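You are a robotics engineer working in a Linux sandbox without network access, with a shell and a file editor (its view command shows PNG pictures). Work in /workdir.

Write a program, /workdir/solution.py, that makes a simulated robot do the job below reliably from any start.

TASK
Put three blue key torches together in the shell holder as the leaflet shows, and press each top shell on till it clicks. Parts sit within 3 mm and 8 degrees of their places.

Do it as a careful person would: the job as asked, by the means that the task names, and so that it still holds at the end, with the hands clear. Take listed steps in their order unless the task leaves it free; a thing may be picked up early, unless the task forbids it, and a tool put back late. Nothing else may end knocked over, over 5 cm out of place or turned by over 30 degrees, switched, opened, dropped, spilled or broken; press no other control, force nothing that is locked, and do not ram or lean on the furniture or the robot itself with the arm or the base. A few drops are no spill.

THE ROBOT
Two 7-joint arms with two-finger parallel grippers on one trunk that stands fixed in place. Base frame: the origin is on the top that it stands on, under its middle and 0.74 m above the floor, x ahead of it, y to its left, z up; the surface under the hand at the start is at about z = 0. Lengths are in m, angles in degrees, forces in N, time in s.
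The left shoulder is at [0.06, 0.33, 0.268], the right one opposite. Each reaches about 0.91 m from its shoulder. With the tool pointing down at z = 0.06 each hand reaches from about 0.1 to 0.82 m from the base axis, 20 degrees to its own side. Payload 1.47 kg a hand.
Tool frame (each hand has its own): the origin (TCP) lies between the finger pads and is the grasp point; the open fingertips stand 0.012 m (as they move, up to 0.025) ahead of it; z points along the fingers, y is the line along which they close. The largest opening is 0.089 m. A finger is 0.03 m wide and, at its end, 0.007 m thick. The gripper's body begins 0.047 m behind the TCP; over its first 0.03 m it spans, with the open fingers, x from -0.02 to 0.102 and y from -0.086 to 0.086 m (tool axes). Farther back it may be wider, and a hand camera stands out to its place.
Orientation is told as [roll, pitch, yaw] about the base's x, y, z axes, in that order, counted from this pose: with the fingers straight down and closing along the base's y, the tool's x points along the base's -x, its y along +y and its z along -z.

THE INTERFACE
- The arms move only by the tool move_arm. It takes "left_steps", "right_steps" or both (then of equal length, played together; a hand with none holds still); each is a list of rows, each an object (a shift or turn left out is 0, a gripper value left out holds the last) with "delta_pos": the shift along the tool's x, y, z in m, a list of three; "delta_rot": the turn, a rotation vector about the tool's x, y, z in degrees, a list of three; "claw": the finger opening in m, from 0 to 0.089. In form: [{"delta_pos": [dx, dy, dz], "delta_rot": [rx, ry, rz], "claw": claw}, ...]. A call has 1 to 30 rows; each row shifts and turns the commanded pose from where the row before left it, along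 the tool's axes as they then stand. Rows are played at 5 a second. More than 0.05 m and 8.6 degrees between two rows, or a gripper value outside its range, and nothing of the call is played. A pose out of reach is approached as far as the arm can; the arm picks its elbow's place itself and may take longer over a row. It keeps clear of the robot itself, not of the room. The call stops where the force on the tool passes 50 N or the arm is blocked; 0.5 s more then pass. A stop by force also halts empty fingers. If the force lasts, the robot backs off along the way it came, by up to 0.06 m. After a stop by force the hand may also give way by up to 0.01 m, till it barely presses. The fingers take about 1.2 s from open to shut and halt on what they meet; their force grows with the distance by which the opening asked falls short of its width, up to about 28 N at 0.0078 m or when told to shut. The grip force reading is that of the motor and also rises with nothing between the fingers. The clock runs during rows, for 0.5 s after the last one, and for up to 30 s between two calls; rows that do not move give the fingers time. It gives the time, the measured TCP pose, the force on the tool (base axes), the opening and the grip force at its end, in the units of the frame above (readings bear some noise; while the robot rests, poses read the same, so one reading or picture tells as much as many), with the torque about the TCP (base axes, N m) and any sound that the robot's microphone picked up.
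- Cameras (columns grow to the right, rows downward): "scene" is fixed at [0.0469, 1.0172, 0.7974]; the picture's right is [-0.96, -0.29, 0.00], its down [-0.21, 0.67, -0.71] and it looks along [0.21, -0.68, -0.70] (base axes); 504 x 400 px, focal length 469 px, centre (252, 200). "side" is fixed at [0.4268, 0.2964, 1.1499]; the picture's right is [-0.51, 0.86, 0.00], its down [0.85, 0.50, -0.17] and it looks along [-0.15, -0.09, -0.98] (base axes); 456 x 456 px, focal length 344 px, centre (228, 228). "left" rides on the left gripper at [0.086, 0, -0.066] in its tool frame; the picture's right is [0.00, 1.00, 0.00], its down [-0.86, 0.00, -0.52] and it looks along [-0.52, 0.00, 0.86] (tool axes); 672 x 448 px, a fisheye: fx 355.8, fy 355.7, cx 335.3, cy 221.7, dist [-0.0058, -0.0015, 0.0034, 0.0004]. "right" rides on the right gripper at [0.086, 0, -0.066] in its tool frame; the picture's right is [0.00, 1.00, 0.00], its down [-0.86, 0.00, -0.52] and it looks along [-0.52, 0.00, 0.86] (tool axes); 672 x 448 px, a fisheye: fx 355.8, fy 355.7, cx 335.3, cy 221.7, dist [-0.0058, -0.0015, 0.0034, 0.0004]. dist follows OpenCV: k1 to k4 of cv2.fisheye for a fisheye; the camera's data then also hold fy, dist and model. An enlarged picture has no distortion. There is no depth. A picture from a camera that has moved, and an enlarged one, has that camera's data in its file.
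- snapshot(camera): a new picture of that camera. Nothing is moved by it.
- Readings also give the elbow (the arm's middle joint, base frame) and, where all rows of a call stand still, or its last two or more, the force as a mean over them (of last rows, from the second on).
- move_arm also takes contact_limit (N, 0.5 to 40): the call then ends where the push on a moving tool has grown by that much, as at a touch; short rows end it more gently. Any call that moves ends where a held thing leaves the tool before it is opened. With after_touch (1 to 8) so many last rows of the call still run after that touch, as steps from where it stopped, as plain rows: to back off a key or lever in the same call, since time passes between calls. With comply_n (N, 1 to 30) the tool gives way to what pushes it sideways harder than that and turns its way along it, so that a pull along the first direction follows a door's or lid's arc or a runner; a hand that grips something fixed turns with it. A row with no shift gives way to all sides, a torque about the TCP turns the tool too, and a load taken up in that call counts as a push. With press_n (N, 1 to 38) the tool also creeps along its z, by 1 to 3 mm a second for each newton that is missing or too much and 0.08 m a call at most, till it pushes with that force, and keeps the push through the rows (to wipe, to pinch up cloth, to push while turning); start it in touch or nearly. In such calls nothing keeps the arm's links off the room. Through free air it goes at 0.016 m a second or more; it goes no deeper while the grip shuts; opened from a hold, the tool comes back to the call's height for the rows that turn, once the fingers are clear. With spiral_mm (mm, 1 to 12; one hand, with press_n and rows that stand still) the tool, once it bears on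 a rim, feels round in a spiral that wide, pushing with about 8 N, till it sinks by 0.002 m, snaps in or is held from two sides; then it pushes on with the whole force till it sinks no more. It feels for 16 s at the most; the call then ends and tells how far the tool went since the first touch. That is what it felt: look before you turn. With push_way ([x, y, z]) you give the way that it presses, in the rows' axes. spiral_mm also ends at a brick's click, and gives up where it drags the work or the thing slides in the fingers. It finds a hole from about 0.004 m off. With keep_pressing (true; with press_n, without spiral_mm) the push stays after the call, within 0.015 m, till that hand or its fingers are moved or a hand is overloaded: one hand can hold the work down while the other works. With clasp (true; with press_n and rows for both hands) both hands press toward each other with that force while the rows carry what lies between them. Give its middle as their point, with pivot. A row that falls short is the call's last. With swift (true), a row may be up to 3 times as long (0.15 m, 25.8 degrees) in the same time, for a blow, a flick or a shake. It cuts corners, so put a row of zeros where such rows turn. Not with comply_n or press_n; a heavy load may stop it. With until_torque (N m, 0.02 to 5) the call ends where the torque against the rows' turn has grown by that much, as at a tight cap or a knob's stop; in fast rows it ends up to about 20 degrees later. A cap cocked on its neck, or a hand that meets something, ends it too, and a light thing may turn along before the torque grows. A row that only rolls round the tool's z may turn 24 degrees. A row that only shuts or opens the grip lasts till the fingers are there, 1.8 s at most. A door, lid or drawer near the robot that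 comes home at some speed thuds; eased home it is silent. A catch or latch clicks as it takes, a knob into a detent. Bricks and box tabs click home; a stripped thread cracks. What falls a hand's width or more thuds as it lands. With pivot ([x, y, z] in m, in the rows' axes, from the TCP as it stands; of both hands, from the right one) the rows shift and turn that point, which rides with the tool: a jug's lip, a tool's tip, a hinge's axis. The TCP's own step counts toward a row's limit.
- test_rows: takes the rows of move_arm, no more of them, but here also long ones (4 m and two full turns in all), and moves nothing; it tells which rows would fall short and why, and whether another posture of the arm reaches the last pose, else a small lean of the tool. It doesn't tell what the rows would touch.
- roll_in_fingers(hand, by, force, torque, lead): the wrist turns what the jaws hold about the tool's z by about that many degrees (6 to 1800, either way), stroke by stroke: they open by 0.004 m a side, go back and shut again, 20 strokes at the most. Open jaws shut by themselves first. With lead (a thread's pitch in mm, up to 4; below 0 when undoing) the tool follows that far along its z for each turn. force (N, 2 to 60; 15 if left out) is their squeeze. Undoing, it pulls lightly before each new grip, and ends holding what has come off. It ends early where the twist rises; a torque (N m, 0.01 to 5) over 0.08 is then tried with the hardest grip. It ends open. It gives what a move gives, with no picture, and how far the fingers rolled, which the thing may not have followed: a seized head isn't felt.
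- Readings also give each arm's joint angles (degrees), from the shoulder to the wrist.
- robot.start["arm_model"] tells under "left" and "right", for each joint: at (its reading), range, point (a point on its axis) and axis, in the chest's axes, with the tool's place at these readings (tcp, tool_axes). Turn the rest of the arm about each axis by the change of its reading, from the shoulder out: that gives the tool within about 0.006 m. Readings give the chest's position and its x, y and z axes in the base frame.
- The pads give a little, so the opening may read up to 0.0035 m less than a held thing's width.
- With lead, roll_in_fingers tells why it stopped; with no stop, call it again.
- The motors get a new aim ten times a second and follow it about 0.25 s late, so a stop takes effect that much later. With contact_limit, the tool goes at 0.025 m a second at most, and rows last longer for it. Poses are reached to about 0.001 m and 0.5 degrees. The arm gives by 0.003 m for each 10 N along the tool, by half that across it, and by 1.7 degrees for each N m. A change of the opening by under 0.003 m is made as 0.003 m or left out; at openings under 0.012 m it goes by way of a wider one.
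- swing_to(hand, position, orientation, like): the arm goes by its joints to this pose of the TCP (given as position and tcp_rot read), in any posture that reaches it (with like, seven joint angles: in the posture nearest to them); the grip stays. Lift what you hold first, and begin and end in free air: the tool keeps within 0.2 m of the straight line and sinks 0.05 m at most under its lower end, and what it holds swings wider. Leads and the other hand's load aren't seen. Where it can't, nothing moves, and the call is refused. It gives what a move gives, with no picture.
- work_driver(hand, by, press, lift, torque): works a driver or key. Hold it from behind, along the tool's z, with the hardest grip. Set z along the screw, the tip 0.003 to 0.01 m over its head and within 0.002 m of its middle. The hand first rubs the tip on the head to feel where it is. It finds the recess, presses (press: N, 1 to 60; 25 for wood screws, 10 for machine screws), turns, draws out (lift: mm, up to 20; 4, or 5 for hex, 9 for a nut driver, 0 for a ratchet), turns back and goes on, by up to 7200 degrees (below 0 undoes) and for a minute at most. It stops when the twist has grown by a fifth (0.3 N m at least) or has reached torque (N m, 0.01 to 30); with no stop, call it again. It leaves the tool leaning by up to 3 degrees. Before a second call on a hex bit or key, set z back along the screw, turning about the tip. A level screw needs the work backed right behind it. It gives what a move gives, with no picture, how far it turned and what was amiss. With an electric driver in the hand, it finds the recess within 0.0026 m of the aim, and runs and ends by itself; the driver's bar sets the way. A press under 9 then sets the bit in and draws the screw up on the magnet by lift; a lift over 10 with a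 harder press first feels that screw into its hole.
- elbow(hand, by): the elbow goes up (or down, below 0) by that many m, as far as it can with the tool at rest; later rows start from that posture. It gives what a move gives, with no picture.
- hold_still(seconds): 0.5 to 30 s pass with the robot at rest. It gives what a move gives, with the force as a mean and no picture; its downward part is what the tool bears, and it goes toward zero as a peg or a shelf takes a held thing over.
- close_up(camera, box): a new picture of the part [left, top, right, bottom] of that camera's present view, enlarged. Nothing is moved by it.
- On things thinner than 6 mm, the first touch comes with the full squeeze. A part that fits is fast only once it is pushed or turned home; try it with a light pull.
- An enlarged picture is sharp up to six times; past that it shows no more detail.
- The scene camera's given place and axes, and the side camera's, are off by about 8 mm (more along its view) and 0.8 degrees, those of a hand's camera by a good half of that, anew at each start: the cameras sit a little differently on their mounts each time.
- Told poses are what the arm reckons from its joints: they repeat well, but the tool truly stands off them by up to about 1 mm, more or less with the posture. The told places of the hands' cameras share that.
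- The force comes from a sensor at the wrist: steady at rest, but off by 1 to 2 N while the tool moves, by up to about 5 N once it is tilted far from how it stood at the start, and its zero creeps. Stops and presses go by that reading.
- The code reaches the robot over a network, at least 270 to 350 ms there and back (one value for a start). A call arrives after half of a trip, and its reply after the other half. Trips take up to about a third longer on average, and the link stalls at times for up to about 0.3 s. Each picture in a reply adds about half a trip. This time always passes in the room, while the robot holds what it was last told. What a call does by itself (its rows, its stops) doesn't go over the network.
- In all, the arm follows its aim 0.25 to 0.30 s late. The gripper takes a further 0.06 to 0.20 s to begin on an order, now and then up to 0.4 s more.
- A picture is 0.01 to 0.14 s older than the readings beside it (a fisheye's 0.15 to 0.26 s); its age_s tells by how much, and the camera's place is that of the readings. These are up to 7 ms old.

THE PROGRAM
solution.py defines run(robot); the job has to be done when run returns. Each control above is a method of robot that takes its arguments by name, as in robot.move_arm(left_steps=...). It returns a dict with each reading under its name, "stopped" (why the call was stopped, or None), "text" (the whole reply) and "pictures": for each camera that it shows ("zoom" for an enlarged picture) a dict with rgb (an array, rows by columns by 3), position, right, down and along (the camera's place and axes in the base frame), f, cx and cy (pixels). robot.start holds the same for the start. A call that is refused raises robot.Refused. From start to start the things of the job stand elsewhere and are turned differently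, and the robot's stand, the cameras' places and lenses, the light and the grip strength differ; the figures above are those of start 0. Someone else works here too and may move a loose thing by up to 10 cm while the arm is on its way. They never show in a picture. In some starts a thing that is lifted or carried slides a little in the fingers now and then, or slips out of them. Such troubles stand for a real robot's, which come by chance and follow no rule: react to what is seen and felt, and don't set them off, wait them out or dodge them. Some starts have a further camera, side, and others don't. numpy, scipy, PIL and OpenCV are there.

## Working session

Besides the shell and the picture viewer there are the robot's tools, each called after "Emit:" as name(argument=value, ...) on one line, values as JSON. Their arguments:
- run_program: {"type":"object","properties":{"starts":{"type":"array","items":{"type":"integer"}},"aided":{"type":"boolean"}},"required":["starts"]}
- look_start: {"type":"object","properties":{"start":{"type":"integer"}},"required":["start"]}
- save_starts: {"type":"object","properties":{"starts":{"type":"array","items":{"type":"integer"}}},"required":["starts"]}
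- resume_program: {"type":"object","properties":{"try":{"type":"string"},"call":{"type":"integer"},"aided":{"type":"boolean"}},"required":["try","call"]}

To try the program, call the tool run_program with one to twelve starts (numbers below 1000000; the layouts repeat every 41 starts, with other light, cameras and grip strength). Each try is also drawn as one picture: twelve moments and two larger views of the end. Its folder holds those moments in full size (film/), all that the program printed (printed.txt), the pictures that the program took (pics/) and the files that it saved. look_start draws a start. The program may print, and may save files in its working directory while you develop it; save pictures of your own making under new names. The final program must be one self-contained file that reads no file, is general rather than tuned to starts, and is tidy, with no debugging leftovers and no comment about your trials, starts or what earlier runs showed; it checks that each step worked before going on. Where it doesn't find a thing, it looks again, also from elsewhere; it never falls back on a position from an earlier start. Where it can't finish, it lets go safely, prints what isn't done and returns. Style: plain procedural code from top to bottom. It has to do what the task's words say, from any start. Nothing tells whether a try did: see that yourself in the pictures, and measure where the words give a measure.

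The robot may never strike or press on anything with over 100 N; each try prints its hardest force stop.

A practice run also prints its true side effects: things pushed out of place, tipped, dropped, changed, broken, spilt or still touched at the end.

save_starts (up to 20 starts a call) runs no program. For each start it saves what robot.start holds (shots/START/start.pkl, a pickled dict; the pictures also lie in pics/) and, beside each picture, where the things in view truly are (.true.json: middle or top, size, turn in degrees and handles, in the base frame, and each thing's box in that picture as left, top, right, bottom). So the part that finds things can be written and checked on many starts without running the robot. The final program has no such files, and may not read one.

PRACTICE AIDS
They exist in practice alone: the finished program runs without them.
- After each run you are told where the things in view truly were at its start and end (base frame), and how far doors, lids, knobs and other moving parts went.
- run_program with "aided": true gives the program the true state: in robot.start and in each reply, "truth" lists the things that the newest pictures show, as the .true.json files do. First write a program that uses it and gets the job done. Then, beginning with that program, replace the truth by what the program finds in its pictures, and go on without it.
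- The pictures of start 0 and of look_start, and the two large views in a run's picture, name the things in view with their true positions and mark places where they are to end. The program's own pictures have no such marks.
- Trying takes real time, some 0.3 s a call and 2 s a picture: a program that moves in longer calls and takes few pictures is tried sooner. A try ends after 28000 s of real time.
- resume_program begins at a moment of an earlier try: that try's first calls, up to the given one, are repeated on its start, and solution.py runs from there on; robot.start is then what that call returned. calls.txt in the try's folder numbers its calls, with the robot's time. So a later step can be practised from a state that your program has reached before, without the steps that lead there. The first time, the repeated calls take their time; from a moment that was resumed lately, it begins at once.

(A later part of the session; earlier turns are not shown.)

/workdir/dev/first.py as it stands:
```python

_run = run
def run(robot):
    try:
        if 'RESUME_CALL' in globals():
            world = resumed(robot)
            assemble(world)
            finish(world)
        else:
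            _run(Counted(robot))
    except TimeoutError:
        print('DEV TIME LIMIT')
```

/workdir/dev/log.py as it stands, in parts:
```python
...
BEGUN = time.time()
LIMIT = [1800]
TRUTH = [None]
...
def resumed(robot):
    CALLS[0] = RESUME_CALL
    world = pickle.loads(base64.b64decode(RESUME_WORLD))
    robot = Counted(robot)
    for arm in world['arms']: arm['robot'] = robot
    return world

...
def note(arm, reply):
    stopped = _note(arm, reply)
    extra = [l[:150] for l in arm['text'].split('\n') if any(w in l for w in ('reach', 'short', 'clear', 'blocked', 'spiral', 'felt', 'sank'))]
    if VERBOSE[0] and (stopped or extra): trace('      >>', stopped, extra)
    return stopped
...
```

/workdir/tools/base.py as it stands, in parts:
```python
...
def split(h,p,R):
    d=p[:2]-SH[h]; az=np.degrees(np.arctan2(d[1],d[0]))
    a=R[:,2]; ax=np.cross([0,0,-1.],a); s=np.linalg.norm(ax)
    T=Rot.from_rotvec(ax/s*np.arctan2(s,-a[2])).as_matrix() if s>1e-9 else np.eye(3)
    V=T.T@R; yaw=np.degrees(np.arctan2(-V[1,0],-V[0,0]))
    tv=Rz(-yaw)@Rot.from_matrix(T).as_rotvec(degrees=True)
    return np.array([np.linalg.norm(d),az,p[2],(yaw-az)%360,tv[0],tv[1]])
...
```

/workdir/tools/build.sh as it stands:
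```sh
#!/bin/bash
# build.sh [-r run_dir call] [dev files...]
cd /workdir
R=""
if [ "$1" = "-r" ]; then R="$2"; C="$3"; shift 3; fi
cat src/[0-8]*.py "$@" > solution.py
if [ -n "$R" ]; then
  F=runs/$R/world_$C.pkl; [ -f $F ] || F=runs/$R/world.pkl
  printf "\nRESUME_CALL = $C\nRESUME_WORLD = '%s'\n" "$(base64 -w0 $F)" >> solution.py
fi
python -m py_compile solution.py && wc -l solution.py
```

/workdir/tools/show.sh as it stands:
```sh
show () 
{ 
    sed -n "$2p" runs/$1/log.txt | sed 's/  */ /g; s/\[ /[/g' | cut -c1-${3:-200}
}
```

```bash
cd /workdir; cut -c1-200 runs/049_start11/log.txt | grep -v "check\|>> stopped in row" | head -70
```

```text
swivel ring to 0 left price 0.3 
[0]   look swivel ring left [ 276.27 -316.74   12.71   -0.35    0.12   15.12] moved [-1.57 -1.78  0.67 -1.35  0.68 -0.17] [0.72, 0.72, 0.54]
    lower 5 [-0.4   0.01  4.86] [-0.05 -0.17  0.18] [-0.1  0.8 -0.5] 41.2
    lower 0 [-0.2  -0.09  0.36] [-0.2   0.23 -0.32] [-0.2  0.7 -0.8] 41.2
  gripped 0.36 28.9 [-0.18  0.72 -0.61] [-0.4   0.01  0.16]
[1]   held [-0.26  0.2  -0.06  0.61 -0.12 -0.1 ] 0.74 gap 28.9
  grip off 0 -0.23 0.53
  FORCED REGRIP
[2]   nest 0 [-0.28 -1.25 -0.23 -0.27 -0.55  0.72] 0.74
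  GIVING UP THIS GRIP
    lower 12 [ 0.31  0.12 12.01] [-0.22  0.05 -0.18] [ 0.1  0.9 -0.8] 28.9
    lower -6 [ 0.31  0.12 -0.19] [-0.22  0.05 -0.18] [-0.1  1.  -0.2] 28.9
  laid swivel ring [190.36 -79.77   3.29   0.23  -6.06   0.24]
  opened 34.8 [-0.08  0.7  -0.55]
=== saved at call 416 cpu 3.83
swivel ring to 0 left price 0.3 
[3]   look swivel ring left [ 261.61 -262.72   12.39    0.03    0.18   15.08] moved [-1.35 -1.57  0.47 -0.75  1.27 -0.6 ] [0.72, 0.72, 0.53]
    lower 5 [-0.21 -0.45  5.27] [-0.05  0.02  0.08] [ 0.   0.7 -0.3] 42.0
    lower 0 [-0.01 -0.45 -0.13] [-0.05  0.02  0.08] [ 0.1  0.6 -0.6] 42.0
  gripped -0.13 28.9 [-0.03  0.73 -0.45] [ 0.09 -0.65  0.17]
[4]   held [ 0.17 -0.53  0.31 -0.22 -0.06  0.74] 0.73 gap 28.9
  grip off 0 -0.26 0.83
  FORCED REGRIP
[5]   nest 0 [-0.5  -1.36  0.37 -0.26 -0.61  0.66] 0.73
  GIVING UP THIS GRIP
    lower 12 [ 0.04  0.   12.07] [ 0.15 -0.07 -0.32] [ 0.2  0.8 -0.6] 28.9
    lower -6 [-0.46  0.1  -0.33] [ 0.15 -0.07 -0.32] [ 0.3  0.7 -0.3] 28.9
  laid swivel ring [189.61 -19.84   3.17   2.31  -5.91  45.36]
  opened 34.8 [ 0.1   0.72 -0.52]
=== saved at call 433 cpu 7.15
swivel ring to 0 left price 0.3 
[6]   look swivel ring left [ 247.01 -208.74   12.18   -0.19    0.13   15.04] moved [-1.64 -1.78 -0.41 -0.57  1.38 -0.86] [0.69, 0.69, 0.5]
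    lower 5 [-0.28 -0.21  5.03] [ 0.04 -0.15 -0.07] [ 0.2  0.9 -0.6] 42.0
    lower 0 [ 0.32 -0.01  0.23] [-0.09  0.05  0.22] [ 0.4  0.7 -0.4] 42.0
  gripped 0.23 28.9 [ 0.31  0.61 -0.36] [0.32 0.09 0.33]
[7]   held [-0.11  0.08  0.68  0.07  0.03  0.33] 0.75 gap 28.9
  grip off 0 0.42 0.57
  FORCED REGRIP
[8]   nest 0 [-0.71 -1.01 -0.11 -0.1  -0.16  0.81] 0.71
  GIVING UP THIS GRIP
    lower 12 [ 0.69 -0.18 12.27] [-0.04 -0.02 -0.28] [ 0.   0.8 -0.9] 28.9
    lower -6 [ 0.69 -0.28 -0.23] [-0.04 -0.02 -0.28] [ 0.   0.8 -0.1] 28.9
  laid swivel ring [ 190.77 -140.23    3.45    0.06   -6.13    0.36]
  opened 34.8 [ 0.18  0.83 -0.47]
=== saved at call 450 cpu 10.11
swivel ring to 0 left price 0.3 
  unwind left None [12.1, 15.1, 60.8, 136.3, -21.9, 38.1, -90.7] [427.73 -73.45  72.93  73.53   0.    -0.11]
[9]   look swivel ring left [190.55 -79.87   3.07   0.12  -5.36   0.34] moved [ 0.44  0.13 -0.46  0.13  0.75  0.26] [0.73, 0.73, 0.57]
    lower 5 [ 0.24 -1.24  4.9 ] [-0.1   0.36  0.25] [ 0.2  1.  -0.5] 42.0
    lower -9 [ 0.54 -0.84 -0.6 ] [-0.1   0.36  0.25] [0.5 1.4 0.4] 41.6
  gripped 0.71 28.9 [ 0.21  0.76 -0.64] [-0.66  0.76  0.2 ]
[10]   held [-0.38  0.66 -0.09  0.41  0.18 -0.27] 0.76 gap 28.9
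  grip off 0 -0.19 0.61
[11]   nest 0 [-0.13 -1.07  0.41 -0.13 -0.2   0.75] 0.72
    lower 5.5 [0.27 0.02 5.06] [-0.5   0.23 -0.07] [ 0.2  0.6 -0.8] 28.9
    lower -3 [-0.23  0.12 -0.34] [-0.5   0.23 -0.07] [ 0.3  0.7 -0.4] 28.9
  left swivel ring -0.34 spare 0 nudge (0, 0)
  opened 34.8 [ 0.25  0.85 -0.54]
[12]   nest 0 [ 0.38 -1.4   0.07 -0.14 -0.49  0.8 ] 0.68
=== saved at call 475 cpu 18.02
```

```bash
cd /workdir; for d in runs/0*; do if [ -f $d/log.txt ] && ! grep -q "FORCED DROP" $d/log.txt; then grep -H "LOST" $d/log.txt | cut -c1-170; fi; done | head -40; for d in runs/0*; do grep -c "FORCED DROP" $d/log.txt 2>/dev/null | grep -v '^0' | sed "s|^|$d |"; done
```

```text
runs/020_start2/log.txt:  LOST cell module [252.06 543.65  48.84  -0.22   0.2   55.45] 6.4 time: 428.4 ng left the tool; the commanded pose is now the measured one
runs/020_start2/log.txt:  LOST top shell [432.14 156.21  33.41   0.47  -0.32 -94.71] 36.0 time: 1052.9 ng left the tool; the commanded pose is now the measured one
runs/020_start6/log.txt:  LOST bottom shell [440.51 455.07  49.54  -0.17   0.09 -52.06] 36.8 time: 285.0 ng left the tool; the commanded pose is now the measured one
runs/033_start11/log.txt:  LOST top shell [  47.76 -161.12   14.36    0.82   -0.16  -96.35] 36.8 time: 1126.2 ng left the tool; the commanded pose is now the measured one
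runs/032_start14 12
runs/032_start3 12
runs/032_start4 12
runs/032_start5 9
```

```bash
cd /workdir; sed -i 's/^LIMIT = \[1800\]/LIMIT = [3600]/' dev/log.py; tools/build.sh dev/log.py dev/first.py; cat tools/odd.sh
```

```text
1900 solution.py
#!/bin/bash
# odd.sh run_prefix : unusual lines of each log
for d in /workdir/runs/$1_start*; do echo "== $(basename $d) $(cat $d/printed.txt | head -5 | cut -c1-200 | tr '\n' ' ')"; grep -n "STUCK\|FAILED\|LOST\|BAD\|MISPL\|NO WAY\|GIVING\|SHORT\|SEARCH\|hunt\|REFUSED" $d/log.txt | sed 's/  */ /g; s/\[ /[/g' | cut -c1-150 | head -${2:-14}; done
```

Emit:
run_program(starts=[41,42,43,44,45,46])

```text
start 41: the program ran to its end; ended at 1269 s after 604 calls; force stops 0; side effects: none; picture: runs/050_start41/film.png
truly, at the start (base frame, m): bottom shell middle [0.3, 0.538, 0.01], turned 149.0 degrees; cell module middle [0.462, 0.151, 0.009], turned 101.0 degrees; lamp reflector middle [0.245, 0.347, 0.012], turned -34.0 degrees; large button middle [0.395, 0.118, 0.004], turned 59.0 degrees; swivel ring middle [0.268, 0.071, 0.013], turned 0.0 degrees; bottom shell middle [0.493, 0.687, 0.01], turned -55.0 degrees; cell module middle [0.174, 0.293, 0.009], turned 59.0 degrees; lamp reflector middle [0.161, 0.054, 0.012], turned 130.0 degrees; large button middle [0.161, 0.561, 0.004], turned 88.0 degrees; swivel ring middle [0.268, 0.015, 0.013], turned 0.0 degrees; bottom shell middle [0.421, 0.503, 0.01], turned 121.0 degrees; cell module middle [0.114, 0.612, 0.009], turned 92.0 degrees; lamp reflector middle [0.451, -0.148, 0.012], turned 31.0 degrees; large button middle [0.149, 0.477, 0.004], turned -86.0 degrees; swivel ring middle [0.268, -0.041, 0.013], turned 0.0 degrees; top shell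 middle [0.179, 0.201, 0.008], turned -159.0 degrees
truly, at the end (base frame, m): bottom shell middle [0.383, 0.274, 0.018], turned 0.0 degrees; cell module middle [0.375, 0.347, 0.024], turned -1.0 degrees; lamp reflector middle [0.414, 0.349, 0.024], turned 0.0 degrees; swivel ring middle [0.322, 0.351, 0.024], turned 2.0 degrees; bottom shell middle [0.383, 0.353, 0.018], turned -1.0 degrees; cell module middle [0.375, 0.268, 0.024], turned 1.0 degrees; lamp reflector middle [0.414, 0.271, 0.024], turned -1.0 degrees; large button middle [0.391, 0.286, 0.024], turned -38.0 degrees; swivel ring middle [0.322, 0.271, 0.024], turned 2.0 degrees; bottom shell middle [0.384, 0.193, 0.018], turned 0.0 degrees; cell module middle [0.376, 0.187, 0.024], turned 1.0 degrees; lamp reflector middle [0.414, 0.19, 0.024], turned 0.0 degrees; large button middle [0.391, 0.366, 0.024], turned -39.0 degrees; swivel ring middle [0.322, 0.191, 0.024], turned 2.0 degrees; top shell middle [0.383, 0.353, 0.032], turned -1.0 degrees; top shell middle [0.383, 0.274, 0.032], turned 0.0 degrees

start 42: the program ran to its end; ended at 1345 s after 634 calls; force stops 0; side effects: none; picture: runs/050_start42/film.png
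truly, at the start (base frame, m): bottom shell middle [0.57, 0.243, 0.01], turned -179.0 degrees; cell module middle [0.586, 0.348, 0.009], turned 164.0 degrees; lamp reflector middle [0.225, -0.356, 0.012], turned 50.0 degrees; large button middle [0.249, 0.14, 0.004], turned -79.0 degrees; swivel ring middle [0.135, -0.018, 0.013], turned 20.0 degrees; bottom shell middle [0.325, 0.304, 0.01], turned 173.0 degrees; cell module middle [0.187, 0.431, 0.009], turned 103.0 degrees; lamp reflector middle [0.524, -0.305, 0.012], turned -78.0 degrees; large button middle [0.271, 0.381, 0.004], turned -78.0 degrees; swivel ring middle [0.154, -0.071, 0.013], turned 20.0 degrees; bottom shell middle [0.509, 0.43, 0.01], turned 51.0 degrees; cell module middle [0.398, 0.415, 0.009], turned -126.0 degrees; lamp reflector middle [0.333, -0.092, 0.012], turned 130.0 degrees; large button middle [0.311, 0.41, 0.004], turned 121.0 degrees; swivel ring middle [0.174, -0.123, 0.013], turned 20.0 degrees; top shell middle [0.448, -0.113, 0.008], turned -12.0 degrees
truly, at the end (base frame, m): bottom shell middle [0.383, 0.153, 0.018], turned 0.0 degrees; cell module middle [0.377, 0.066, 0.025], turned 1.0 degrees; lamp reflector middle [0.414, 0.151, 0.024], turned 0.0 degrees; swivel ring middle [0.322, 0.151, 0.024], turned 3.0 degrees; bottom shell middle [0.384, -0.007, 0.018], turned 0.0 degrees; cell module middle [0.375, 0.148, 0.024], turned 0.0 degrees; lamp reflector middle [0.415, 0.069, 0.024], turned 1.0 degrees; large button middle [0.391, 0.166, 0.024], turned -40.0 degrees; swivel ring middle [0.323, 0.07, 0.024], turned 0.0 degrees; bottom shell middle [0.385, 0.071, 0.018], turned 1.0 degrees; cell module middle [0.377, -0.013, 0.024], turned 0.0 degrees; lamp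 reflector middle [0.415, -0.011, 0.024], turned 1.0 degrees; swivel ring middle [0.323, -0.01, 0.024], turned 1.0 degrees; top shell middle [0.384, -0.007, 0.032], turned 0.0 degrees; top shell middle [0.383, 0.153, 0.032], turned 0.0 degrees; top shell middle [0.385, 0.073, 0.032], turned 1.0 degrees

start 43: the program ran to its end; ended at 1215 s after 586 calls; force stops 1, the hardest at 50 N; side effects: none; picture: runs/050_start43/film.png
truly, at the start (base frame, m): bottom shell middle [0.194, 0.549, 0.01], turned -15.0 degrees; cell module middle [0.233, 0.451, 0.009], turned 100.0 degrees; lamp reflector middle [0.33, 0.197, 0.011], turned 171.0 degrees; large button middle [0.47, 0.545, 0.004], turned -46.0 degrees; swivel ring middle [0.186, 0.199, 0.013], turned -19.0 degrees; bottom shell middle [0.199, 0.758, 0.01], turned -108.0 degrees; cell module middle [0.091, 0.607, 0.009], turned 103.0 degrees; lamp reflector middle [0.17, 0.411, 0.012], turned -149.0 degrees; swivel ring middle [0.168, 0.146, 0.013], turned -19.0 degrees; bottom shell middle [0.372, 0.634, 0.01], turned -9.0 degrees; cell module middle [0.468, 0.619, 0.009], turned 128.0 degrees; lamp reflector middle [0.33, 0.173, 0.011], turned -48.0 degrees; large button middle [0.138, 0.619, 0.004], turned 17.0 degrees; swivel ring middle [0.149, 0.093, 0.013], turned -19.0 degrees; top shell middle [0.424, -0.024, 0.008], turned 159.0 degrees; top shell middle [0.454, 0.105, 0.008], turned -5.0 degrees
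truly, at the end (base frame, m): bottom shell middle [0.384, 0.372, 0.018], turned 1.0 degrees; cell module middle [0.376, 0.447, 0.024], turned 0.0 degrees; lamp reflector middle [0.415, 0.369, 0.024], turned 2.0 degrees; large button middle [0.392, 0.385, 0.024], turned -38.0 degrees; swivel ring middle [0.323, 0.451, 0.024], turned 1.0 degrees; bottom shell middle [0.384, 0.453, 0.018], turned 0.0 degrees; cell module middle [0.377, 0.288, 0.024], turned 1.0 degrees; lamp reflector middle [0.414, 0.45, 0.024], turned -1.0 degrees; large button middle [0.391, 0.466, 0.024], turned -38.0 degrees; swivel ring middle [0.323, 0.371, 0.024], turned 1.0 degrees; bottom shell middle [0.385, 0.293, 0.018], turned 1.0 degrees; cell module middle [0.376, 0.367, 0.024], turned 1.0 degrees; lamp reflector middle [0.415, 0.291, 0.024], turned 0.0 degrees; large button middle [0.393, 0.306, 0.024], turned -39.0 degrees; swivel ring middle [0.324, 0.29, 0.024], turned 2.0 degrees; top shell middle [0.384, 0.453, 0.032], turned 0.0 degrees

start 44: the program ran to its end; ended at 1308 s after 617 calls; force stops 0; side effects: none; picture: runs/050_start44/film.png
truly, at the start (base frame, m): bottom shell middle [0.183, 0.261, 0.01], turned 128.0 degrees; cell module middle [0.156, 0.442, 0.009], turned -55.0 degrees; lamp reflector middle [0.265, 0.273, 0.012], turned 79.0 degrees; large button middle [0.499, 0.422, 0.004], turned -62.0 degrees; swivel ring middle [0.304, 0.072, 0.013], turned -3.0 degrees; bottom shell middle [0.083, 0.513, 0.01], turned -93.0 degrees; cell module middle [0.285, 0.639, 0.009], turned -95.0 degrees; lamp reflector middle [0.132, 0.129, 0.012], turned -134.0 degrees; large button middle [0.479, 0.618, 0.004], turned -82.0 degrees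; swivel ring middle [0.301, 0.016, 0.013], turned -3.0 degrees; bottom shell middle [0.433, 0.53, 0.01], turned 57.0 degrees; cell module middle [0.251, 0.544, 0.009], turned -15.0 degrees; lamp reflector middle [0.158, -0.121, 0.012], turned 87.0 degrees; large button middle [0.294, 0.568, 0.004], turned 95.0 degrees; swivel ring middle [0.299, -0.04, 0.013], turned -3.0 degrees; top shell middle [0.483, 0.346, 0.008], turned 73.0 degrees
truly, at the end (base frame, m): bottom shell middle [0.384, 0.353, 0.018], turned -1.0 degrees; cell module middle [0.377, 0.348, 0.024], turned 0.0 degrees; lamp reflector middle [0.414, 0.191, 0.024], turned 0.0 degrees; large button middle [0.392, 0.366, 0.024], turned -40.0 degrees; swivel ring middle [0.323, 0.352, 0.024], turned 2.0 degrees; bottom shell middle [0.383, 0.274, 0.018], turned 0.0 degrees; cell module middle [0.375, 0.188, 0.024], turned 0.0 degrees; lamp reflector middle [0.415, 0.349, 0.024], turned 0.0 degrees; large button middle [0.391, 0.286, 0.024], turned -38.0 degrees; swivel ring middle [0.323, 0.271, 0.024], turned 2.0 degrees; bottom shell middle [0.383, 0.193, 0.018], turned 0.0 degrees; cell module middle [0.376, 0.268, 0.024], turned 0.0 degrees; large button middle [0.391, 0.206, 0.024], turned -38.0 degrees; swivel ring middle [0.323, 0.19, 0.024], turned 2.0 degrees; top shell middle [0.384, 0.353, 0.032], turned -1.0 degrees; top shell middle [0.383, 0.193, 0.032], turned 0.0 degrees

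start 45: the program ran to its end; ended at 1488 s after 699 calls; force stops 0; side effects: none; picture: runs/050_start45/film.png
truly, at the start (base frame, m): bottom shell middle [0.427, 0.195, 0.01], turned 102.0 degrees; cell module middle [0.273, 0.563, 0.009], turned 128.0 degrees; lamp reflector middle [0.202, 0.225, 0.011], turned 165.0 degrees; large button middle [0.196, 0.277, 0.004], turned 32.0 degrees; swivel ring middle [0.113, -0.07, 0.013], turned -2.0 degrees; bottom shell middle [0.335, 0.408, 0.01], turned 23.0 degrees; cell module middle [0.051, 0.438, 0.009], turned 116.0 degrees; lamp reflector middle [0.275, -0.087, 0.012], turned -145.0 degrees; large button middle [0.174, 0.322, 0.004], turned -17.0 degrees; swivel ring middle [0.111, -0.126, 0.013], turned -2.0 degrees; bottom shell middle [0.402, 0.599, 0.01], turned 46.0 degrees; cell module middle [0.193, 0.507, 0.009], turned 41.0 degrees; lamp reflector middle [0.086, 0.061, 0.012], turned -9.0 degrees; large button middle [0.357, 0.334, 0.004], turned 19.0 degrees; swivel ring middle [0.109, -0.182, 0.013], turned -2.0 degrees; top shell middle [0.434, 0.019, 0.008], turned -93.0 degrees
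truly, at the end (base frame, m): bottom shell middle [0.334, 0.203, 0.018], turned 1.0 degrees; cell module middle [0.326, 0.038, 0.024], turned 0.0 degrees; lamp reflector middle [0.365, 0.04, 0.024], turned 1.0 degrees; large button middle [0.341, 0.136, 0.024], turned -38.0 degrees; swivel ring middle [0.273, 0.121, 0.024], turned 2.0 degrees; bottom shell middle [0.334, 0.043, 0.018], turned 0.0 degrees; cell module middle [0.326, 0.198, 0.024], turned 1.0 degrees; large button middle [0.341, 0.216, 0.024], turned 142.0 degrees; swivel ring middle [0.273, 0.042, 0.024], turned 0.0 degrees; bottom shell middle [0.333, 0.123, 0.018], turned 0.0 degrees; cell module middle [0.326, 0.118, 0.024], turned 0.0 degrees; lamp reflector middle [0.364, 0.201, 0.024], turned 0.0 degrees; swivel ring middle [0.273, 0.2, 0.024], turned 3.0 degrees; top shell middle [0.334, 0.203, 0.032], turned 1.0 degrees; top shell middle [0.333, 0.123, 0.032], turned 0.0 degrees; top shell middle [0.334, 0.043, 0.032], turned 0.0 degrees

start 46: the program ran to its end; ended at 1093 s after 520 calls; force stops 0; side effects: none; picture: runs/050_start46/film.png
truly, at the start (base frame, m): bottom shell middle [0.129, 0.689, 0.01], turned 20.0 degrees; cell module middle [0.469, 0.36, 0.009], turned 71.0 degrees; lamp reflector middle [0.165, 0.393, 0.012], turned -180.0 degrees; large button middle [0.343, 0.602, 0.004], turned -125.0 degrees; swivel ring middle [0.286, 0.12, 0.013], turned 1.0 degrees; bottom shell middle [0.244, 0.589, 0.01], turned -110.0 degrees; cell module middle [0.288, 0.68, 0.009], turned -130.0 degrees; lamp reflector middle [0.302, -0.075, 0.011], turned 82.0 degrees; large button middle [0.227, 0.813, 0.004], turned 82.0 degrees; swivel ring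 middle [0.287, 0.064, 0.013], turned 1.0 degrees; bottom shell middle [0.594, 0.711, 0.01], turned -80.0 degrees; cell module middle [0.429, 0.618, 0.009], turned 105.0 degrees; lamp reflector middle [0.145, 0.036, 0.012], turned -9.0 degrees; large button middle [0.239, 0.502, 0.004], turned -72.0 degrees; swivel ring middle [0.289, 0.008, 0.013], turned 1.0 degrees; top shell middle [0.607, 0.086, 0.008], turned 88.0 degrees
truly, at the end (base frame, m): bottom shell middle [0.384, 0.293, 0.018], turned 0.0 degrees; cell module middle [0.376, 0.368, 0.024], turned 0.0 degrees; lamp reflector middle [0.415, 0.45, 0.024], turned -1.0 degrees; large button middle [0.391, 0.466, 0.024], turned -39.0 degrees; swivel ring middle [0.323, 0.451, 0.024], turned 1.0 degrees; bottom shell middle [0.384, 0.453, 0.018], turned 0.0 degrees; cell module middle [0.376, 0.447, 0.024], turned 1.0 degrees; lamp reflector middle [0.414, 0.289, 0.024], turned 0.0 degrees; swivel ring middle [0.323, 0.37, 0.024], turned 3.0 degrees; bottom shell middle [0.383, 0.374, 0.018], turned 0.0 degrees; cell module middle [0.376, 0.287, 0.024], turned 0.0 degrees; lamp reflector middle [0.414, 0.37, 0.024], turned 2.0 degrees; swivel ring middle [0.323, 0.291, 0.024], turned 2.0 degrees; top shell middle [0.384, 0.453, 0.032], turned 0.0 degrees; top shell middle [0.384, 0.293, 0.032], turned 0.0 degrees; top shell middle [0.383, 0.374, 0.032], turned 0.0 degrees
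```

```bash
cd /workdir; tools/odd.sh 050 20
```

```text
== 050_start41 
367: check swivel ring [-1.68 0.03 -1.69 0.09 2.09 0.04] 0.41 BAD
== 050_start42 
98: GRIP FAILED
117: STOP FAILED
213: STUCK
== 050_start43 
338: check swivel ring [-0.97 0.19 -1.78 0.38 0.61 -0.16] 0.4 BAD
425: check swivel ring [-1.43 0.57 -1.54 0.55 1.78 -0.24] 0.36 BAD
== 050_start44 
213: check reflector [2.41 -0.14 2.7 -4.55 -2.34 -0.59] 0.6 BAD
367: check swivel ring [-1.45 0.36 -1.63 0.34 2.23 -0.3 ] 0.38 BAD
427: check swivel ring [-0.69 0.28 -1.02 0.51 0.6 -0.17] 0.37 BAD
445: STUCK
== 050_start45 
126: FELL SHORT left [421. -44.38 84.74 44.5 0.05 0.01] [-24.8, -8.2, 5.8, 152.6, 0.6, 36.1, -109.8] ((410.35510398955216), (89.67954457158866)) stopp
127: LOST cell module [384.19 451.64 49.07 0.86 0.11 90. ] 4.8 time: 363.4 ng left the tool; the commanded pose is now the measured one
324: FELL SHORT right [533.1 66.77 78.25 23.35 -0. -24.01] [65.5, 38.0, 6.7, 93.9, 26.9, 38.5, 101.9] ((65.91976153834645), (38.55898367662812)) stopp
325: LOST button [220.5 304.11 49.18 -0.08 0.31 -51.63] 2.4 time: 880.9 ng left the tool; the commanded pose is now the measured one
328: FELL SHORT right [494.72 74.75 292.29 181.05 -0. 31. ] [63.2, 11.0, 9.7, 106.3, -13.6, 46.3, 32.6] ((76.72730581738126), (30.399141270086556)) st
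446: FELL SHORT left [430.86 -41.72 72.75 41.85 0.05 0.01] [36.9, 2.9, 9.3, 142.5, -1.6, 34.8, 53.3] ((44.01010356669904), (174.4224091496339)) stoppe
447: LOST top shell [323.96 42.81 33.7 0.2 0.7 -174.14] 35.5 time: 1180.7 ng left the tool; the commanded pose is now the measured one
455:hunt top shell [305.31 -4.55 18. ] 20 [(0.81), (0.6), (0.19), (0.09), (0.1)] [310.56 17.94 8.2 6.39 45.62 -130.74]
464: LOST top shell [298.75 -83.32 22.58 0.04 -9.69 -0.05] 25.3 time: 1237.7 ng left the tool; the commanded pose is now the measured one
== 050_start46 
```

```bash
cd /workdir; source tools/show.sh; cut -c1-170 runs/050_start42/log.txt | sed -n '90,120p;205,222p' | grep -v ">> stopped in row"; grep -n "50 N\|force on the tool pass\|passed" runs/050_start43/log.txt | cut -c1-200; ls runs/050_start42/film
```

```text
  check bottom shell [ 0.58 -0.02 -0.1   0.08 -0.35  0.26] 0.73 
=== saved at call 132 cpu 60.03
bottom shell to 2 left price 2.81 relay
[49]   look bottom shell left [ 570.68  246.33    0.33   -0.35    0.48 -178.64] moved [ 0.54 -1.27 -0.68 -0.14 -0.48  0.25] [0.72, 0.72, 0.11]
    lower 5 [-0.19 -0.05  5.28] [-0.12  0.08  0.19] [-0.4  0.   0.1] 50.0
    lower -9 [-0.29  0.15 -5.32] [-0.06  0.08  0.11] [-0.7  0.4  0.9] 50.0
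  gripped -0.52 24.8 [-0.43  0.36  0.15] [ 0.61 -0.45 -0.12]
  GRIP FAILED
  opened 50.0 [-0.43  0.44  0.18]
=== saved at call 142 cpu 62.8
bottom shell to 2 right price 3.32 relay
[50]   look bottom shell right [ 570.21  250.11   -0.08    0.47    0.68 -177.61] moved [ 0.38 -3.78 -0.43 -0.12  0.53  1.03] [0.05, 0.07, 0.07]
  unwind right None [5.1, 56.3, 65.3, 83.5, -71.0, 46.8, 36.8] [604.56  48.78 181.28 179.67   0.    31.  ]
[51] [52] identify blue [665.03 240.15] [('bott', (0.66)), ('bott', (0.66)), ('bott', (0.1)), ('bott', (0.23)), ('bott', (0.21)), ('bott', (0.12)), ('top ', (0.42)), ('to
  found bottom shell [ 662.29  241.73   -0.13   -0.18    0.04 -178.87] -178.87 0.66
=== saved at call 154 cpu 71.34
   asked left [576.24  -8.89  29.64 190.01  -0.03   0.  ] 32.7 38.7 15.12 every row is in reach
bottom shell to 2 left price 15.12 relay
  unwind left None [145.6, -44.8, -126.6, 99.3, -42.0, 57.9, 35.6] [576.24  -8.89  73.23 190.01  -0.03   0.  ]
[53]   look bottom shell left [ 663.76  241.2    -0.01   -0.48   -0.03 -179.09] moved [-1.46  0.56  0.13  0.04 -0.2  -0.22] [0.68, 0.68, 0.12]
    lower 5 [-0.29 -0.19  4.93] [0.02 0.1  0.2 ] [-0.9 -0.2  0.4] 38.8
    lower 0 [ 0.21  0.01 -0.07] [ 0.02  0.1  -0.3 ] [-0.8 -0.2  0.6] 38.8
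  gripped -0.07 32.4 [-0.87 -0.19  0.79] [ 0.51  0.01 -0.07]
    lower 12 [ 0.89 -0.12 20.79] [ 0.   -0.01 -0.16] [-1.  -0.3  0.3] 32.8
  STOP FAILED
    lower 12 [ 0.68 -0.79 13.69] [-0.2  -0.01 -0.06] [-0.8 -1.   2.4] 32.8
  gripped 0.35 27.2 [-0.84 -0.01 -0.17] [ 0.06 -0.58  0.25]
[72]   held [-0.27  0.49  0.14  1.33 -0.73 -1.27] 0.84 gap 27.2
  grip off 1.4 -0.2 1.43
[73]   nest 0 [-0.89 -0.16 -0.31 -0.2  -0.26 -0.17] 0.7
    lower 9.5 [-0.37 -0.54  9.32] [-0.11  0.23 -0.06] [-0.9  0.   0. ] 27.2
    lower -3 [ 0.13 -0.64  4.22] [ 0.09  0.13 -0.06] [-0.6  0.2  0.1] 27.2
  left reflector 4.22 spare 1.4 nudge (0, 0)
  STUCK
[74]   held [-0.02  0.01  0.3   0.15  1.71  0.01] 0.85 gap 27.2
  grip off 1.46 -0.14 1.44
[75]   nest 0 [ 0.26  0.42 -0.18 -0.3  -0.34  0.19] 0.69
    lower 9.5 [ 0.32  0.58 10.49] [-0.22  0.22 -0.04] [-0.6  0.2 -0.2] 27.2
    lower -3 [ 0.32 -0.42  1.29] [-0.22  0.32 -0.04] [-0.5  0.   0.6] 27.2
  left reflector 1.29 spare 1.46 nudge (0, 0.5)
  opened 32.4 [-0.61  0.1   0.17]
  unwind left None [-12.6, 24.7, 60.1, 123.0, -29.2, 47.8, -114.8] [482.97 -44.69  97.13  44.3    0.     0.  ]
418:      >> stopped in row 2 (left hand): the force on the tool passed its limit at 50 N (the readings are from after the stop); the commanded pose is now the measured one []
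00_0s.png
01_39s.png
02_87s.png
03_133s.png
04_198s.png
05_322s.png
06_445s.png
07_685s.png
08_801s.png
09_938s.png
10_1158s.png
11_1345s.png
```

View /workdir/runs/050_start42/film.png

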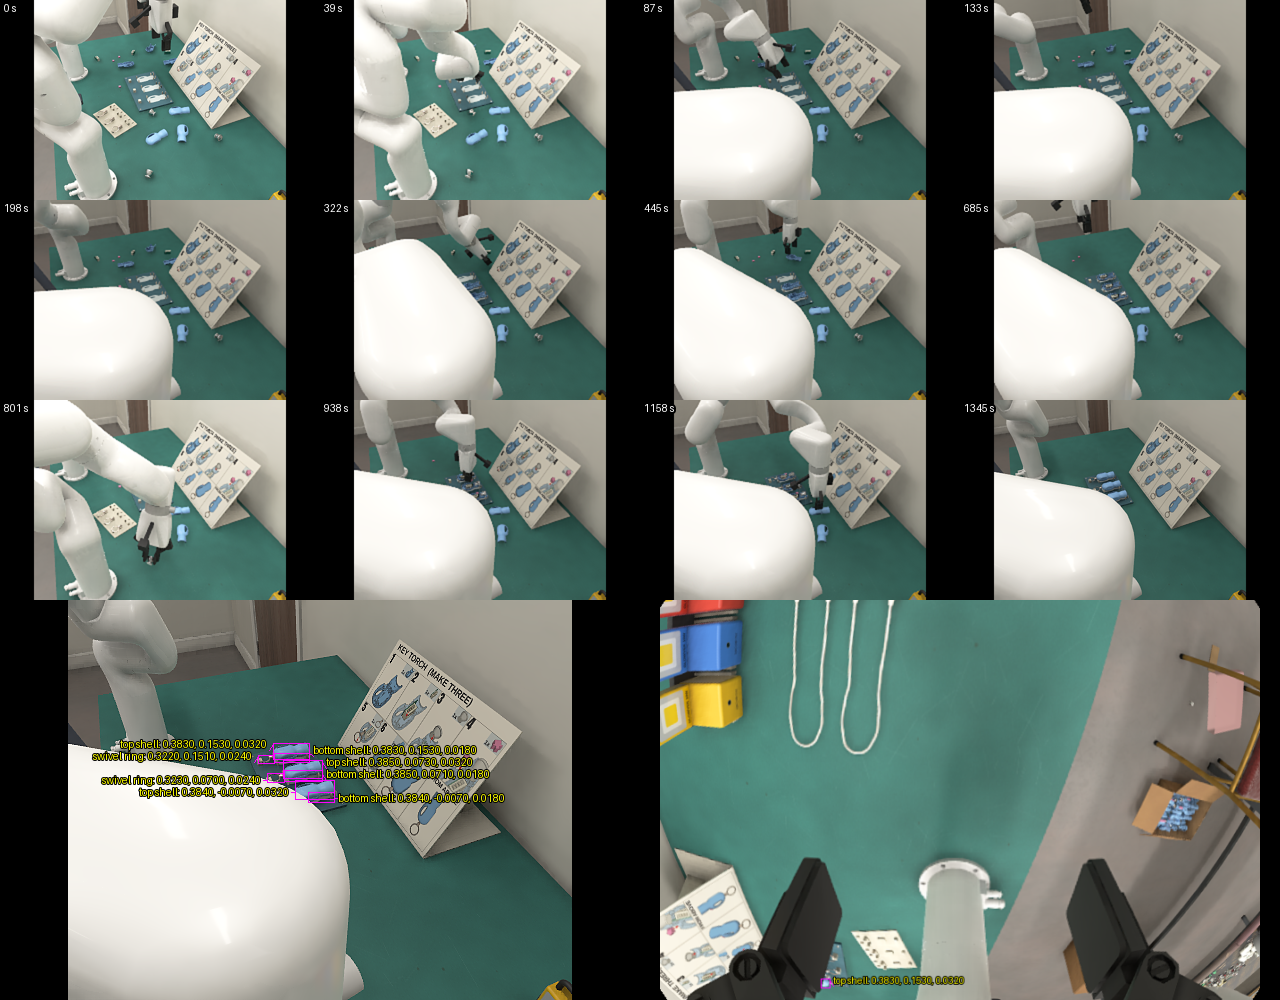

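```bash
cd /workdir; cut -c1-190 runs/050_start43/log.txt | sed -n '404,428p' | grep -v "changed by as much"; echo; grep -n "top shell to 1" runs/050_start42/log.txt; cut -c1-190 runs/050_start42/log.txt | sed -n '/top shell to 1/,/saved/p' | grep -v "changed by as much"
```

```text
    lower -9 [-0.05  0.1  -2.93] [-0.11  0.27 -0.11] [-0.1  0.3  0.2] 56.4
  gripped -0.74 44.5 [-0.06  0.29 -0.15] [ 0.15  0.3  -0.43]
[116]   held [-0.25  0.56 -0.03  0.23  0.12  0.03] 0.75 gap 44.5
  grip off 0 0.2 0.5
[117]   nest 0 [ 1.14 -1.59  0.45 -0.1   0.04  1.13] 0.62
    lower 5.5 [ 0.65 -0.32  5.73] [ 0.1  -0.01  0.09] [ 0.3  0.  -0.5] 44.5
    lower -3 [-0.05 -0.22  1.23] [-0.   -0.01 -0.01] [-0.4  0.3 -0.1] 44.5
  left top shell 1.23 spare 0 nudge (0, 0)
  pressed 12 [ 0.11 -0.4   0.4  -0.1   0.4   0.  ] [-2.24  0.   11.25] chest axes: 
  opened 49.1 [-0.29  0.24  0.01]
    lower -4 [-0.05  0.53  0.62] [-0.24 -0.12 -0.1 ] [-0.4  0.3  0.5] 0.0
  pressed 32 [-0.1   0.19  1.6   0.2   0.3   0.1 ] [-4.74  0.74 27.16] heard: snap
      >> stopped in row 2 (left hand): the force on the tool passed its limit at 50 N (the readings are from after the stop); the commanded pose is now the measured one []
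=== saved at call 521 cpu 160.05
top shell to 1 left price 0.0 
[118]   nest 1 [ 0.72 -0.97  0.58  0.05  0.05  0.84] 0.68
  check reflector [-0.73 -0.22 -1.69  3.46 -0.42 -0.33] 0.68 
  check button [ 0.21 -0.13  0.1   2.46 -0.48 -1.86] 0.54 
  check cell module [-0.92  0.17 -1.11  0.06  0.29 -0.11] 0.69 
  check swivel ring [-1.43  0.57 -1.54  0.55  1.78 -0.24] 0.36 BAD
[119]   nest 1 [ 0.08 -1.68  0.25 -0.05 -0.03  0.87] 0.64
[120]   check swivel ring [-0.17  1.25 -1.28  0.43  0.86 -0.16] 0.76 
[121]   look top shell left [220.69 -52.13 -14.99  -0.13   0.09 141.64] moved [-0.13 -0.14  0.53 -0.11 -0.61 -0.09] [0.85, 0.85, 0.14]

437:top shell to 1 left price 0.0 
top shell to 1 left price 0.0 
  unwind left fell short [-20.0, 4.1, 57.9, 139.9, -5.1, 38.6, -129.4] [413.   -38.3   95.98  47.08   0.     0.  ]
[116]   nest 1 [ 0.   -1.01  0.37 -0.06 -0.35  0.69] 0.69
  check button [ 0.71  0.05 -0.5  -0.61 -0.08 -1.74] 0.57 
  check cell module [ 0.84 -0.   -0.73  0.03 -0.09 -0.09] 0.82 
  check swivel ring [ 0.16  0.47 -0.56 -3.89 -3.41 -0.25] 0.65 
  check reflector [ 1.34  0.17 -1.4   1.93 -0.24 -0.53] 0.69 
[117]   look top shell left [ 407.01 -231.97  -15.22    0.18    0.13 -115.75] moved [-0.28  1.41  0.16  0.85 -0.03  0.13] [0.84, 0.84, 0.14]
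    lower 5 [-0.08  0.22  5.  ] [ 0.09  0.31 -0.35] [-0.6  0.2 -0.5] 56.8
    lower -9 [ 0.22  0.32 -2.8 ] [ 0.09  0.31 -0.25] [-0.7  0.8  0.3] 56.4
  gripped -0.35 44.4 [-0.57  0.55 -0.33] [-0.08 -0.08 -0.3 ]
[118]   held [ 0.56  0.22 -0.53  0.07 -0.26 -0.13] 0.72 gap 44.4
  grip off 0 -0.3 0.15
[119]   nest 1 [-0.32 -0.65 -0.56 -0.14 -0.33  0.66] 0.73
    lower 5.5 [ 0.05 -0.04  5.58] [-0.11  0.05 -0.01] [-0.5  0.4 -0.4] 44.4
    lower -3 [ 0.55 -0.54  2.08] [-0.11  0.05 -0.01] [-0.5  0.5  0.4] 44.4
  left top shell 2.08 spare 0 nudge (0, 0)
  pressed 12 [-0.2 -0.1  0.4  0.4 -0.5  0. ] [-1.97  1.21 11.2 ] chest axes: 
  opened 49.6 [-0.32  0.54 -0.31]
    lower -4 [0.04 0.42 1.84] [0.15 0.12 0.21] [-0.5  0.7  0.4] 0.0
  pressed 32 [-0.29 -0.49  1.8   0.2   0.1  -0.2 ] [-4.31  3.46 26.82] heard: snap
=== saved at call 598 cpu 168.6
```

```bash
cd /workdir; sed -n '514,523p' runs/050_start43/calls.txt; grep -c "passed its limit" runs/0[2-5]*/log.txt | grep -v ":0"; for f in $(grep -l "passed its limit" runs/0[2-5]*/log.txt); do echo $f; grep -B2 "passed its limit" $f | cut -c1-150 | head -6; done
```

```text
514 1058.7 s move_arm
515 1060.8 s move_arm
516 1062.2 s move_arm
517 1064.1 s move_arm
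518 1065.2 s move_arm
519 1067.7 s move_arm
520 1070.8 s move_arm
521 1071.9 s move_arm
522 1074.0 s move_arm
523 1074.4 s close_up
runs/020_start4/log.txt:1
runs/050_start43/log.txt:1
runs/020_start4/log.txt
=== saved at call 196 cpu 89.01
cell module to 1 left price 3.4 relay
  FELL SHORT left [ 50.1  444.99  77.41 123.   -76.33  54.65] 187.57 113.12 stopped in row 3 (left hand): the force on the tool passed its limit at 50
runs/050_start43/log.txt
    lower -4 [-0.05  0.53  0.62] [-0.24 -0.12 -0.1 ] [-0.4  0.3  0.5] 0.0
  pressed 32 [-0.1   0.19  1.6   0.2   0.3   0.1 ] [-4.74  0.74 27.16] heard: snap
      >> stopped in row 2 (left hand): the force on the tool passed its limit at 50 N (the readings are from after the stop); the commanded pose is no
```

```bash
cd /workdir; grep "saved" runs/050_start43/log.txt | tail -5; cat > /tmp/p.py <<'EOF'

def run(robot):
    world = resumed(robot)
    arm = world['arms'][0]
    note(arm, robot.start); arm['aim'] = arm['pose']
    print(arm['pose'][:3,3], arm['force'], arm['joints'])
    r = robot.move_arm(left_steps=[{}]*10, press_n=32, comply_n=2); note(arm, r)
    print([l for l in r['text'].split('\n') if 'right' not in l and 'chest' not in l])
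    for k in range(2):
        r = robot.hold_still(seconds=0.5); note(arm, r); print(arm['pose'][:3,3], arm['force'], arm['joints'])
    for k in range(4):
        r = robot.move_arm(left_steps=[{'delta_pos':[0,0,-0.002]}]); note(arm, r); print(arm['pose'][:3,3], arm['force'], arm['joints'], r['stopped'])
EOF
tools/build.sh -r 050_start43 494 dev/log.py /tmp/p.py
```

```text
=== saved at call 469 cpu 143.8
=== saved at call 491 cpu 151.48
=== saved at call 521 cpu 160.05
=== saved at call 551 cpu 170.91
=== saved at call 581 cpu 179.0
1903 solution.pybase64: runs/050_start43/world.pkl: No such file or directory
```

Emit:
resume_program(try="050_start43", call=519)

```text
start 43: the program crashed; ended at 1068 s after 0 calls; force stops 0; side effects: kt upper1 is still touched; picture: runs/051_start43/film.png
truly, at the start (base frame, m): bottom shell middle [0.194, 0.549, 0.01], turned -15.0 degrees; cell module middle [0.233, 0.451, 0.009], turned 100.0 degrees; lamp reflector middle [0.33, 0.197, 0.011], turned 171.0 degrees; large button middle [0.47, 0.545, 0.004], turned -46.0 degrees; swivel ring middle [0.186, 0.199, 0.013], turned -19.0 degrees; bottom shell middle [0.199, 0.758, 0.01], turned -108.0 degrees; cell module middle [0.091, 0.607, 0.009], turned 103.0 degrees; lamp reflector middle [0.17, 0.411, 0.012], turned -149.0 degrees; swivel ring middle [0.168, 0.146, 0.013], turned -19.0 degrees; bottom shell middle [0.372, 0.634, 0.01], turned -9.0 degrees; cell module middle [0.468, 0.619, 0.009], turned 128.0 degrees; lamp reflector middle [0.33, 0.173, 0.011], turned -48.0 degrees; large button middle [0.138, 0.619, 0.004], turned 17.0 degrees; swivel ring middle [0.149, 0.093, 0.013], turned -19.0 degrees; top shell middle [0.424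, -0.024, 0.008], turned 159.0 degrees; top shell middle [0.454, 0.105, 0.008], turned -5.0 degrees
truly, at the end (base frame, m): bottom shell middle [0.385, 0.372, 0.018], turned 1.0 degrees; cell module middle [0.377, 0.447, 0.024], turned 0.0 degrees; lamp reflector middle [0.415, 0.369, 0.024], turned 0.0 degrees; swivel ring middle [0.323, 0.451, 0.024], turned 0.0 degrees; bottom shell middle [0.384, 0.453, 0.018], turned 0.0 degrees; cell module middle [0.377, 0.286, 0.024], turned 1.0 degrees; lamp reflector middle [0.415, 0.45, 0.024], turned -1.0 degrees; swivel ring middle [0.324, 0.371, 0.024], turned 1.0 degrees; bottom shell middle [0.385, 0.292, 0.018], turned 1.0 degrees; cell module middle [0.377, 0.367, 0.024], turned 1.0 degrees; lamp reflector middle [0.415, 0.29, 0.024], turned 0.0 degrees; large button middle [0.393, 0.305, 0.024], turned -39.0 degrees; swivel ring middle [0.324, 0.29, 0.024], turned 1.0 degrees; top shell middle [0.424, -0.024, 0.008], turned 159.0 degrees; top shell middle [0.385, 0.292, 0.033], turned 1.0 degrees; top shell middle [0.218, -0.055, 0.008], turned 142.0 degrees
Traceback (most recent call last):
  File "solution.py", line 1891, in run
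    world = resumed(robot)
  File "solution.py", line 1877, in resumed
    world = pickle.loads(base64.b64decode(RESUME_WORLD))
EOFError: Ran out of input
```

```bash
cd /workdir; tools/build.sh -r 050_start43 491 dev/log.py /tmp/p.py
```

```text
1903 solution.py
```

Emit:
resume_program(try="050_start43", call=519)

```text
start 43: the program ran to its end; ended at 1078 s after 7 calls; force stops 0; side effects: kt upper1 is still touched; picture: runs/052_start43/film.png
truly, at the start (base frame, m): bottom shell middle [0.194, 0.549, 0.01], turned -15.0 degrees; cell module middle [0.233, 0.451, 0.009], turned 100.0 degrees; lamp reflector middle [0.33, 0.197, 0.011], turned 171.0 degrees; large button middle [0.47, 0.545, 0.004], turned -46.0 degrees; swivel ring middle [0.186, 0.199, 0.013], turned -19.0 degrees; bottom shell middle [0.199, 0.758, 0.01], turned -108.0 degrees; cell module middle [0.091, 0.607, 0.009], turned 103.0 degrees; lamp reflector middle [0.17, 0.411, 0.012], turned -149.0 degrees; swivel ring middle [0.168, 0.146, 0.013], turned -19.0 degrees; bottom shell middle [0.372, 0.634, 0.01], turned -9.0 degrees; cell module middle [0.468, 0.619, 0.009], turned 128.0 degrees; lamp reflector middle [0.33, 0.173, 0.011], turned -48.0 degrees; large button middle [0.138, 0.619, 0.004], turned 17.0 degrees; swivel ring middle [0.149, 0.093, 0.013], turned -19.0 degrees; top shell middle [0.424, -0.024, 0.008], turned 159.0 degrees; top shell middle [0.454, 0.105, 0.008], turned -5.0 degrees
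truly, at the end (base frame, m): bottom shell middle [0.385, 0.372, 0.018], turned 1.0 degrees; cell module middle [0.377, 0.447, 0.024], turned 0.0 degrees; lamp reflector middle [0.415, 0.369, 0.024], turned 0.0 degrees; large button middle [0.393, 0.385, 0.024], turned -39.0 degrees; swivel ring middle [0.323, 0.451, 0.024], turned 0.0 degrees; bottom shell middle [0.384, 0.453, 0.018], turned 0.0 degrees; lamp reflector middle [0.415, 0.45, 0.024], turned -1.0 degrees; large button middle [0.392, 0.466, 0.024], turned -39.0 degrees; swivel ring middle [0.324, 0.371, 0.024], turned 1.0 degrees; bottom shell middle [0.384, 0.292, 0.018], turned 1.0 degrees; cell module middle [0.377, 0.367, 0.024], turned 1.0 degrees; lamp reflector middle [0.415, 0.29, 0.024], turned 0.0 degrees; large button middle [0.392, 0.305, 0.024], turned -39.0 degrees; swivel ring middle [0.324, 0.29, 0.024], turned 1.0 degrees; top shell middle [0.424, -0.024, 0.008], turned 159.0 degrees; top shell middle [0.384, 0.292, 0.032], turned 1.0 degrees
[379.3 289.2  65.5] [-0.4  0.3  0.5] [7.2, -9.5, -0.1, 158.4, 0.7, 31.4, 7.7]
['time: 1070.8', 'left_position: [0.3794, 0.2892, 0.0639]', 'left_tcp_rot: [0.2, 0.1, -178.9]', 'left_contact_force: [-2.6, -1.4, 31.9]', 'left_mean force: [-4.74, 0.74, 27.16]', 'left_torque: [-0.02, 0.06, 0.0]', 'left_finger_gap: 0.0', 'left_grasp_force: 21.9', 'left_joint angles: [7.2, -9.3, 0.0, 158.7, 0.4, 30.6, 8.0]', 'left_elbow: [0.064, 0.3289, 0.5661]', "left joints allow a turn about the tool's z of: [190.0, -170.0]", 'heard: snap']
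[379.4 289.2  64. ] [-2.18 -0.88 31.58] [7.2, -9.3, 0.0, 158.6, 0.4, 30.6, 8.0]
[379.4 289.2  63.9] [-2.14 -0.78 31.52] [7.2, -9.3, 0.0, 158.6, 0.4, 30.6, 8.0]
[378.9 289.3  64. ] [ 0.1 -1.  26.7] [7.2, -9.4, 0.0, 158.8, 0.5, 30.5, 7.8] None
[378.5 289.3  64.1] [ 2.3 -1.2 22.1] [7.2, -9.5, 0.0, 158.9, 0.5, 30.5, 7.8] None
[378.4 289.3  64.1] [ 3.1 -0.2 17.7] [7.2, -9.5, 0.1, 158.8, 0.4, 30.6, 7.9] None
[378.  289.4  64.2] [ 4.6 -0.1 13. ] [7.1, -9.6, 0.1, 158.9, 0.3, 30.6, 8.0] None
```

```bash
cd /workdir; cut -c1-1500 runs/052_start43/printed.txt
```

```text
[379.3 289.2  65.5] [-0.4  0.3  0.5] [7.2, -9.5, -0.1, 158.4, 0.7, 31.4, 7.7]
['time: 1070.8', 'left_position: [0.3794, 0.2892, 0.0639]', 'left_tcp_rot: [0.2, 0.1, -178.9]', 'left_contact_force: [-2.6, -1.4, 31.9]', 'left_mean force: [-4.74, 0.74, 27.16]', 'left_torque: [-0.02, 0.06, 0.0]', 'left_finger_gap: 0.0', 'left_grasp_force: 21.9', 'left_joint angles: [7.2, -9.3, 0.0, 158.7, 0.4, 30.6, 8.0]', 'left_elbow: [0.064, 0.3289, 0.5661]', "left joints allow a turn about the tool's z of: [190.0, -170.0]", 'heard: snap']
[379.4 289.2  64. ] [-2.18 -0.88 31.58] [7.2, -9.3, 0.0, 158.6, 0.4, 30.6, 8.0]
[379.4 289.2  63.9] [-2.14 -0.78 31.52] [7.2, -9.3, 0.0, 158.6, 0.4, 30.6, 8.0]
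[378.9 289.3  64. ] [ 0.1 -1.  26.7] [7.2, -9.4, 0.0, 158.8, 0.5, 30.5, 7.8] None
[378.5 289.3  64.1] [ 2.3 -1.2 22.1] [7.2, -9.5, 0.0, 158.9, 0.5, 30.5, 7.8] None
[378.4 289.3  64.1] [ 3.1 -0.2 17.7] [7.2, -9.5, 0.1, 158.8, 0.4, 30.6, 7.9] None
[378.  289.4  64.2] [ 4.6 -0.1 13. ] [7.1, -9.6, 0.1, 158.9, 0.3, 30.6, 8.0] None
```

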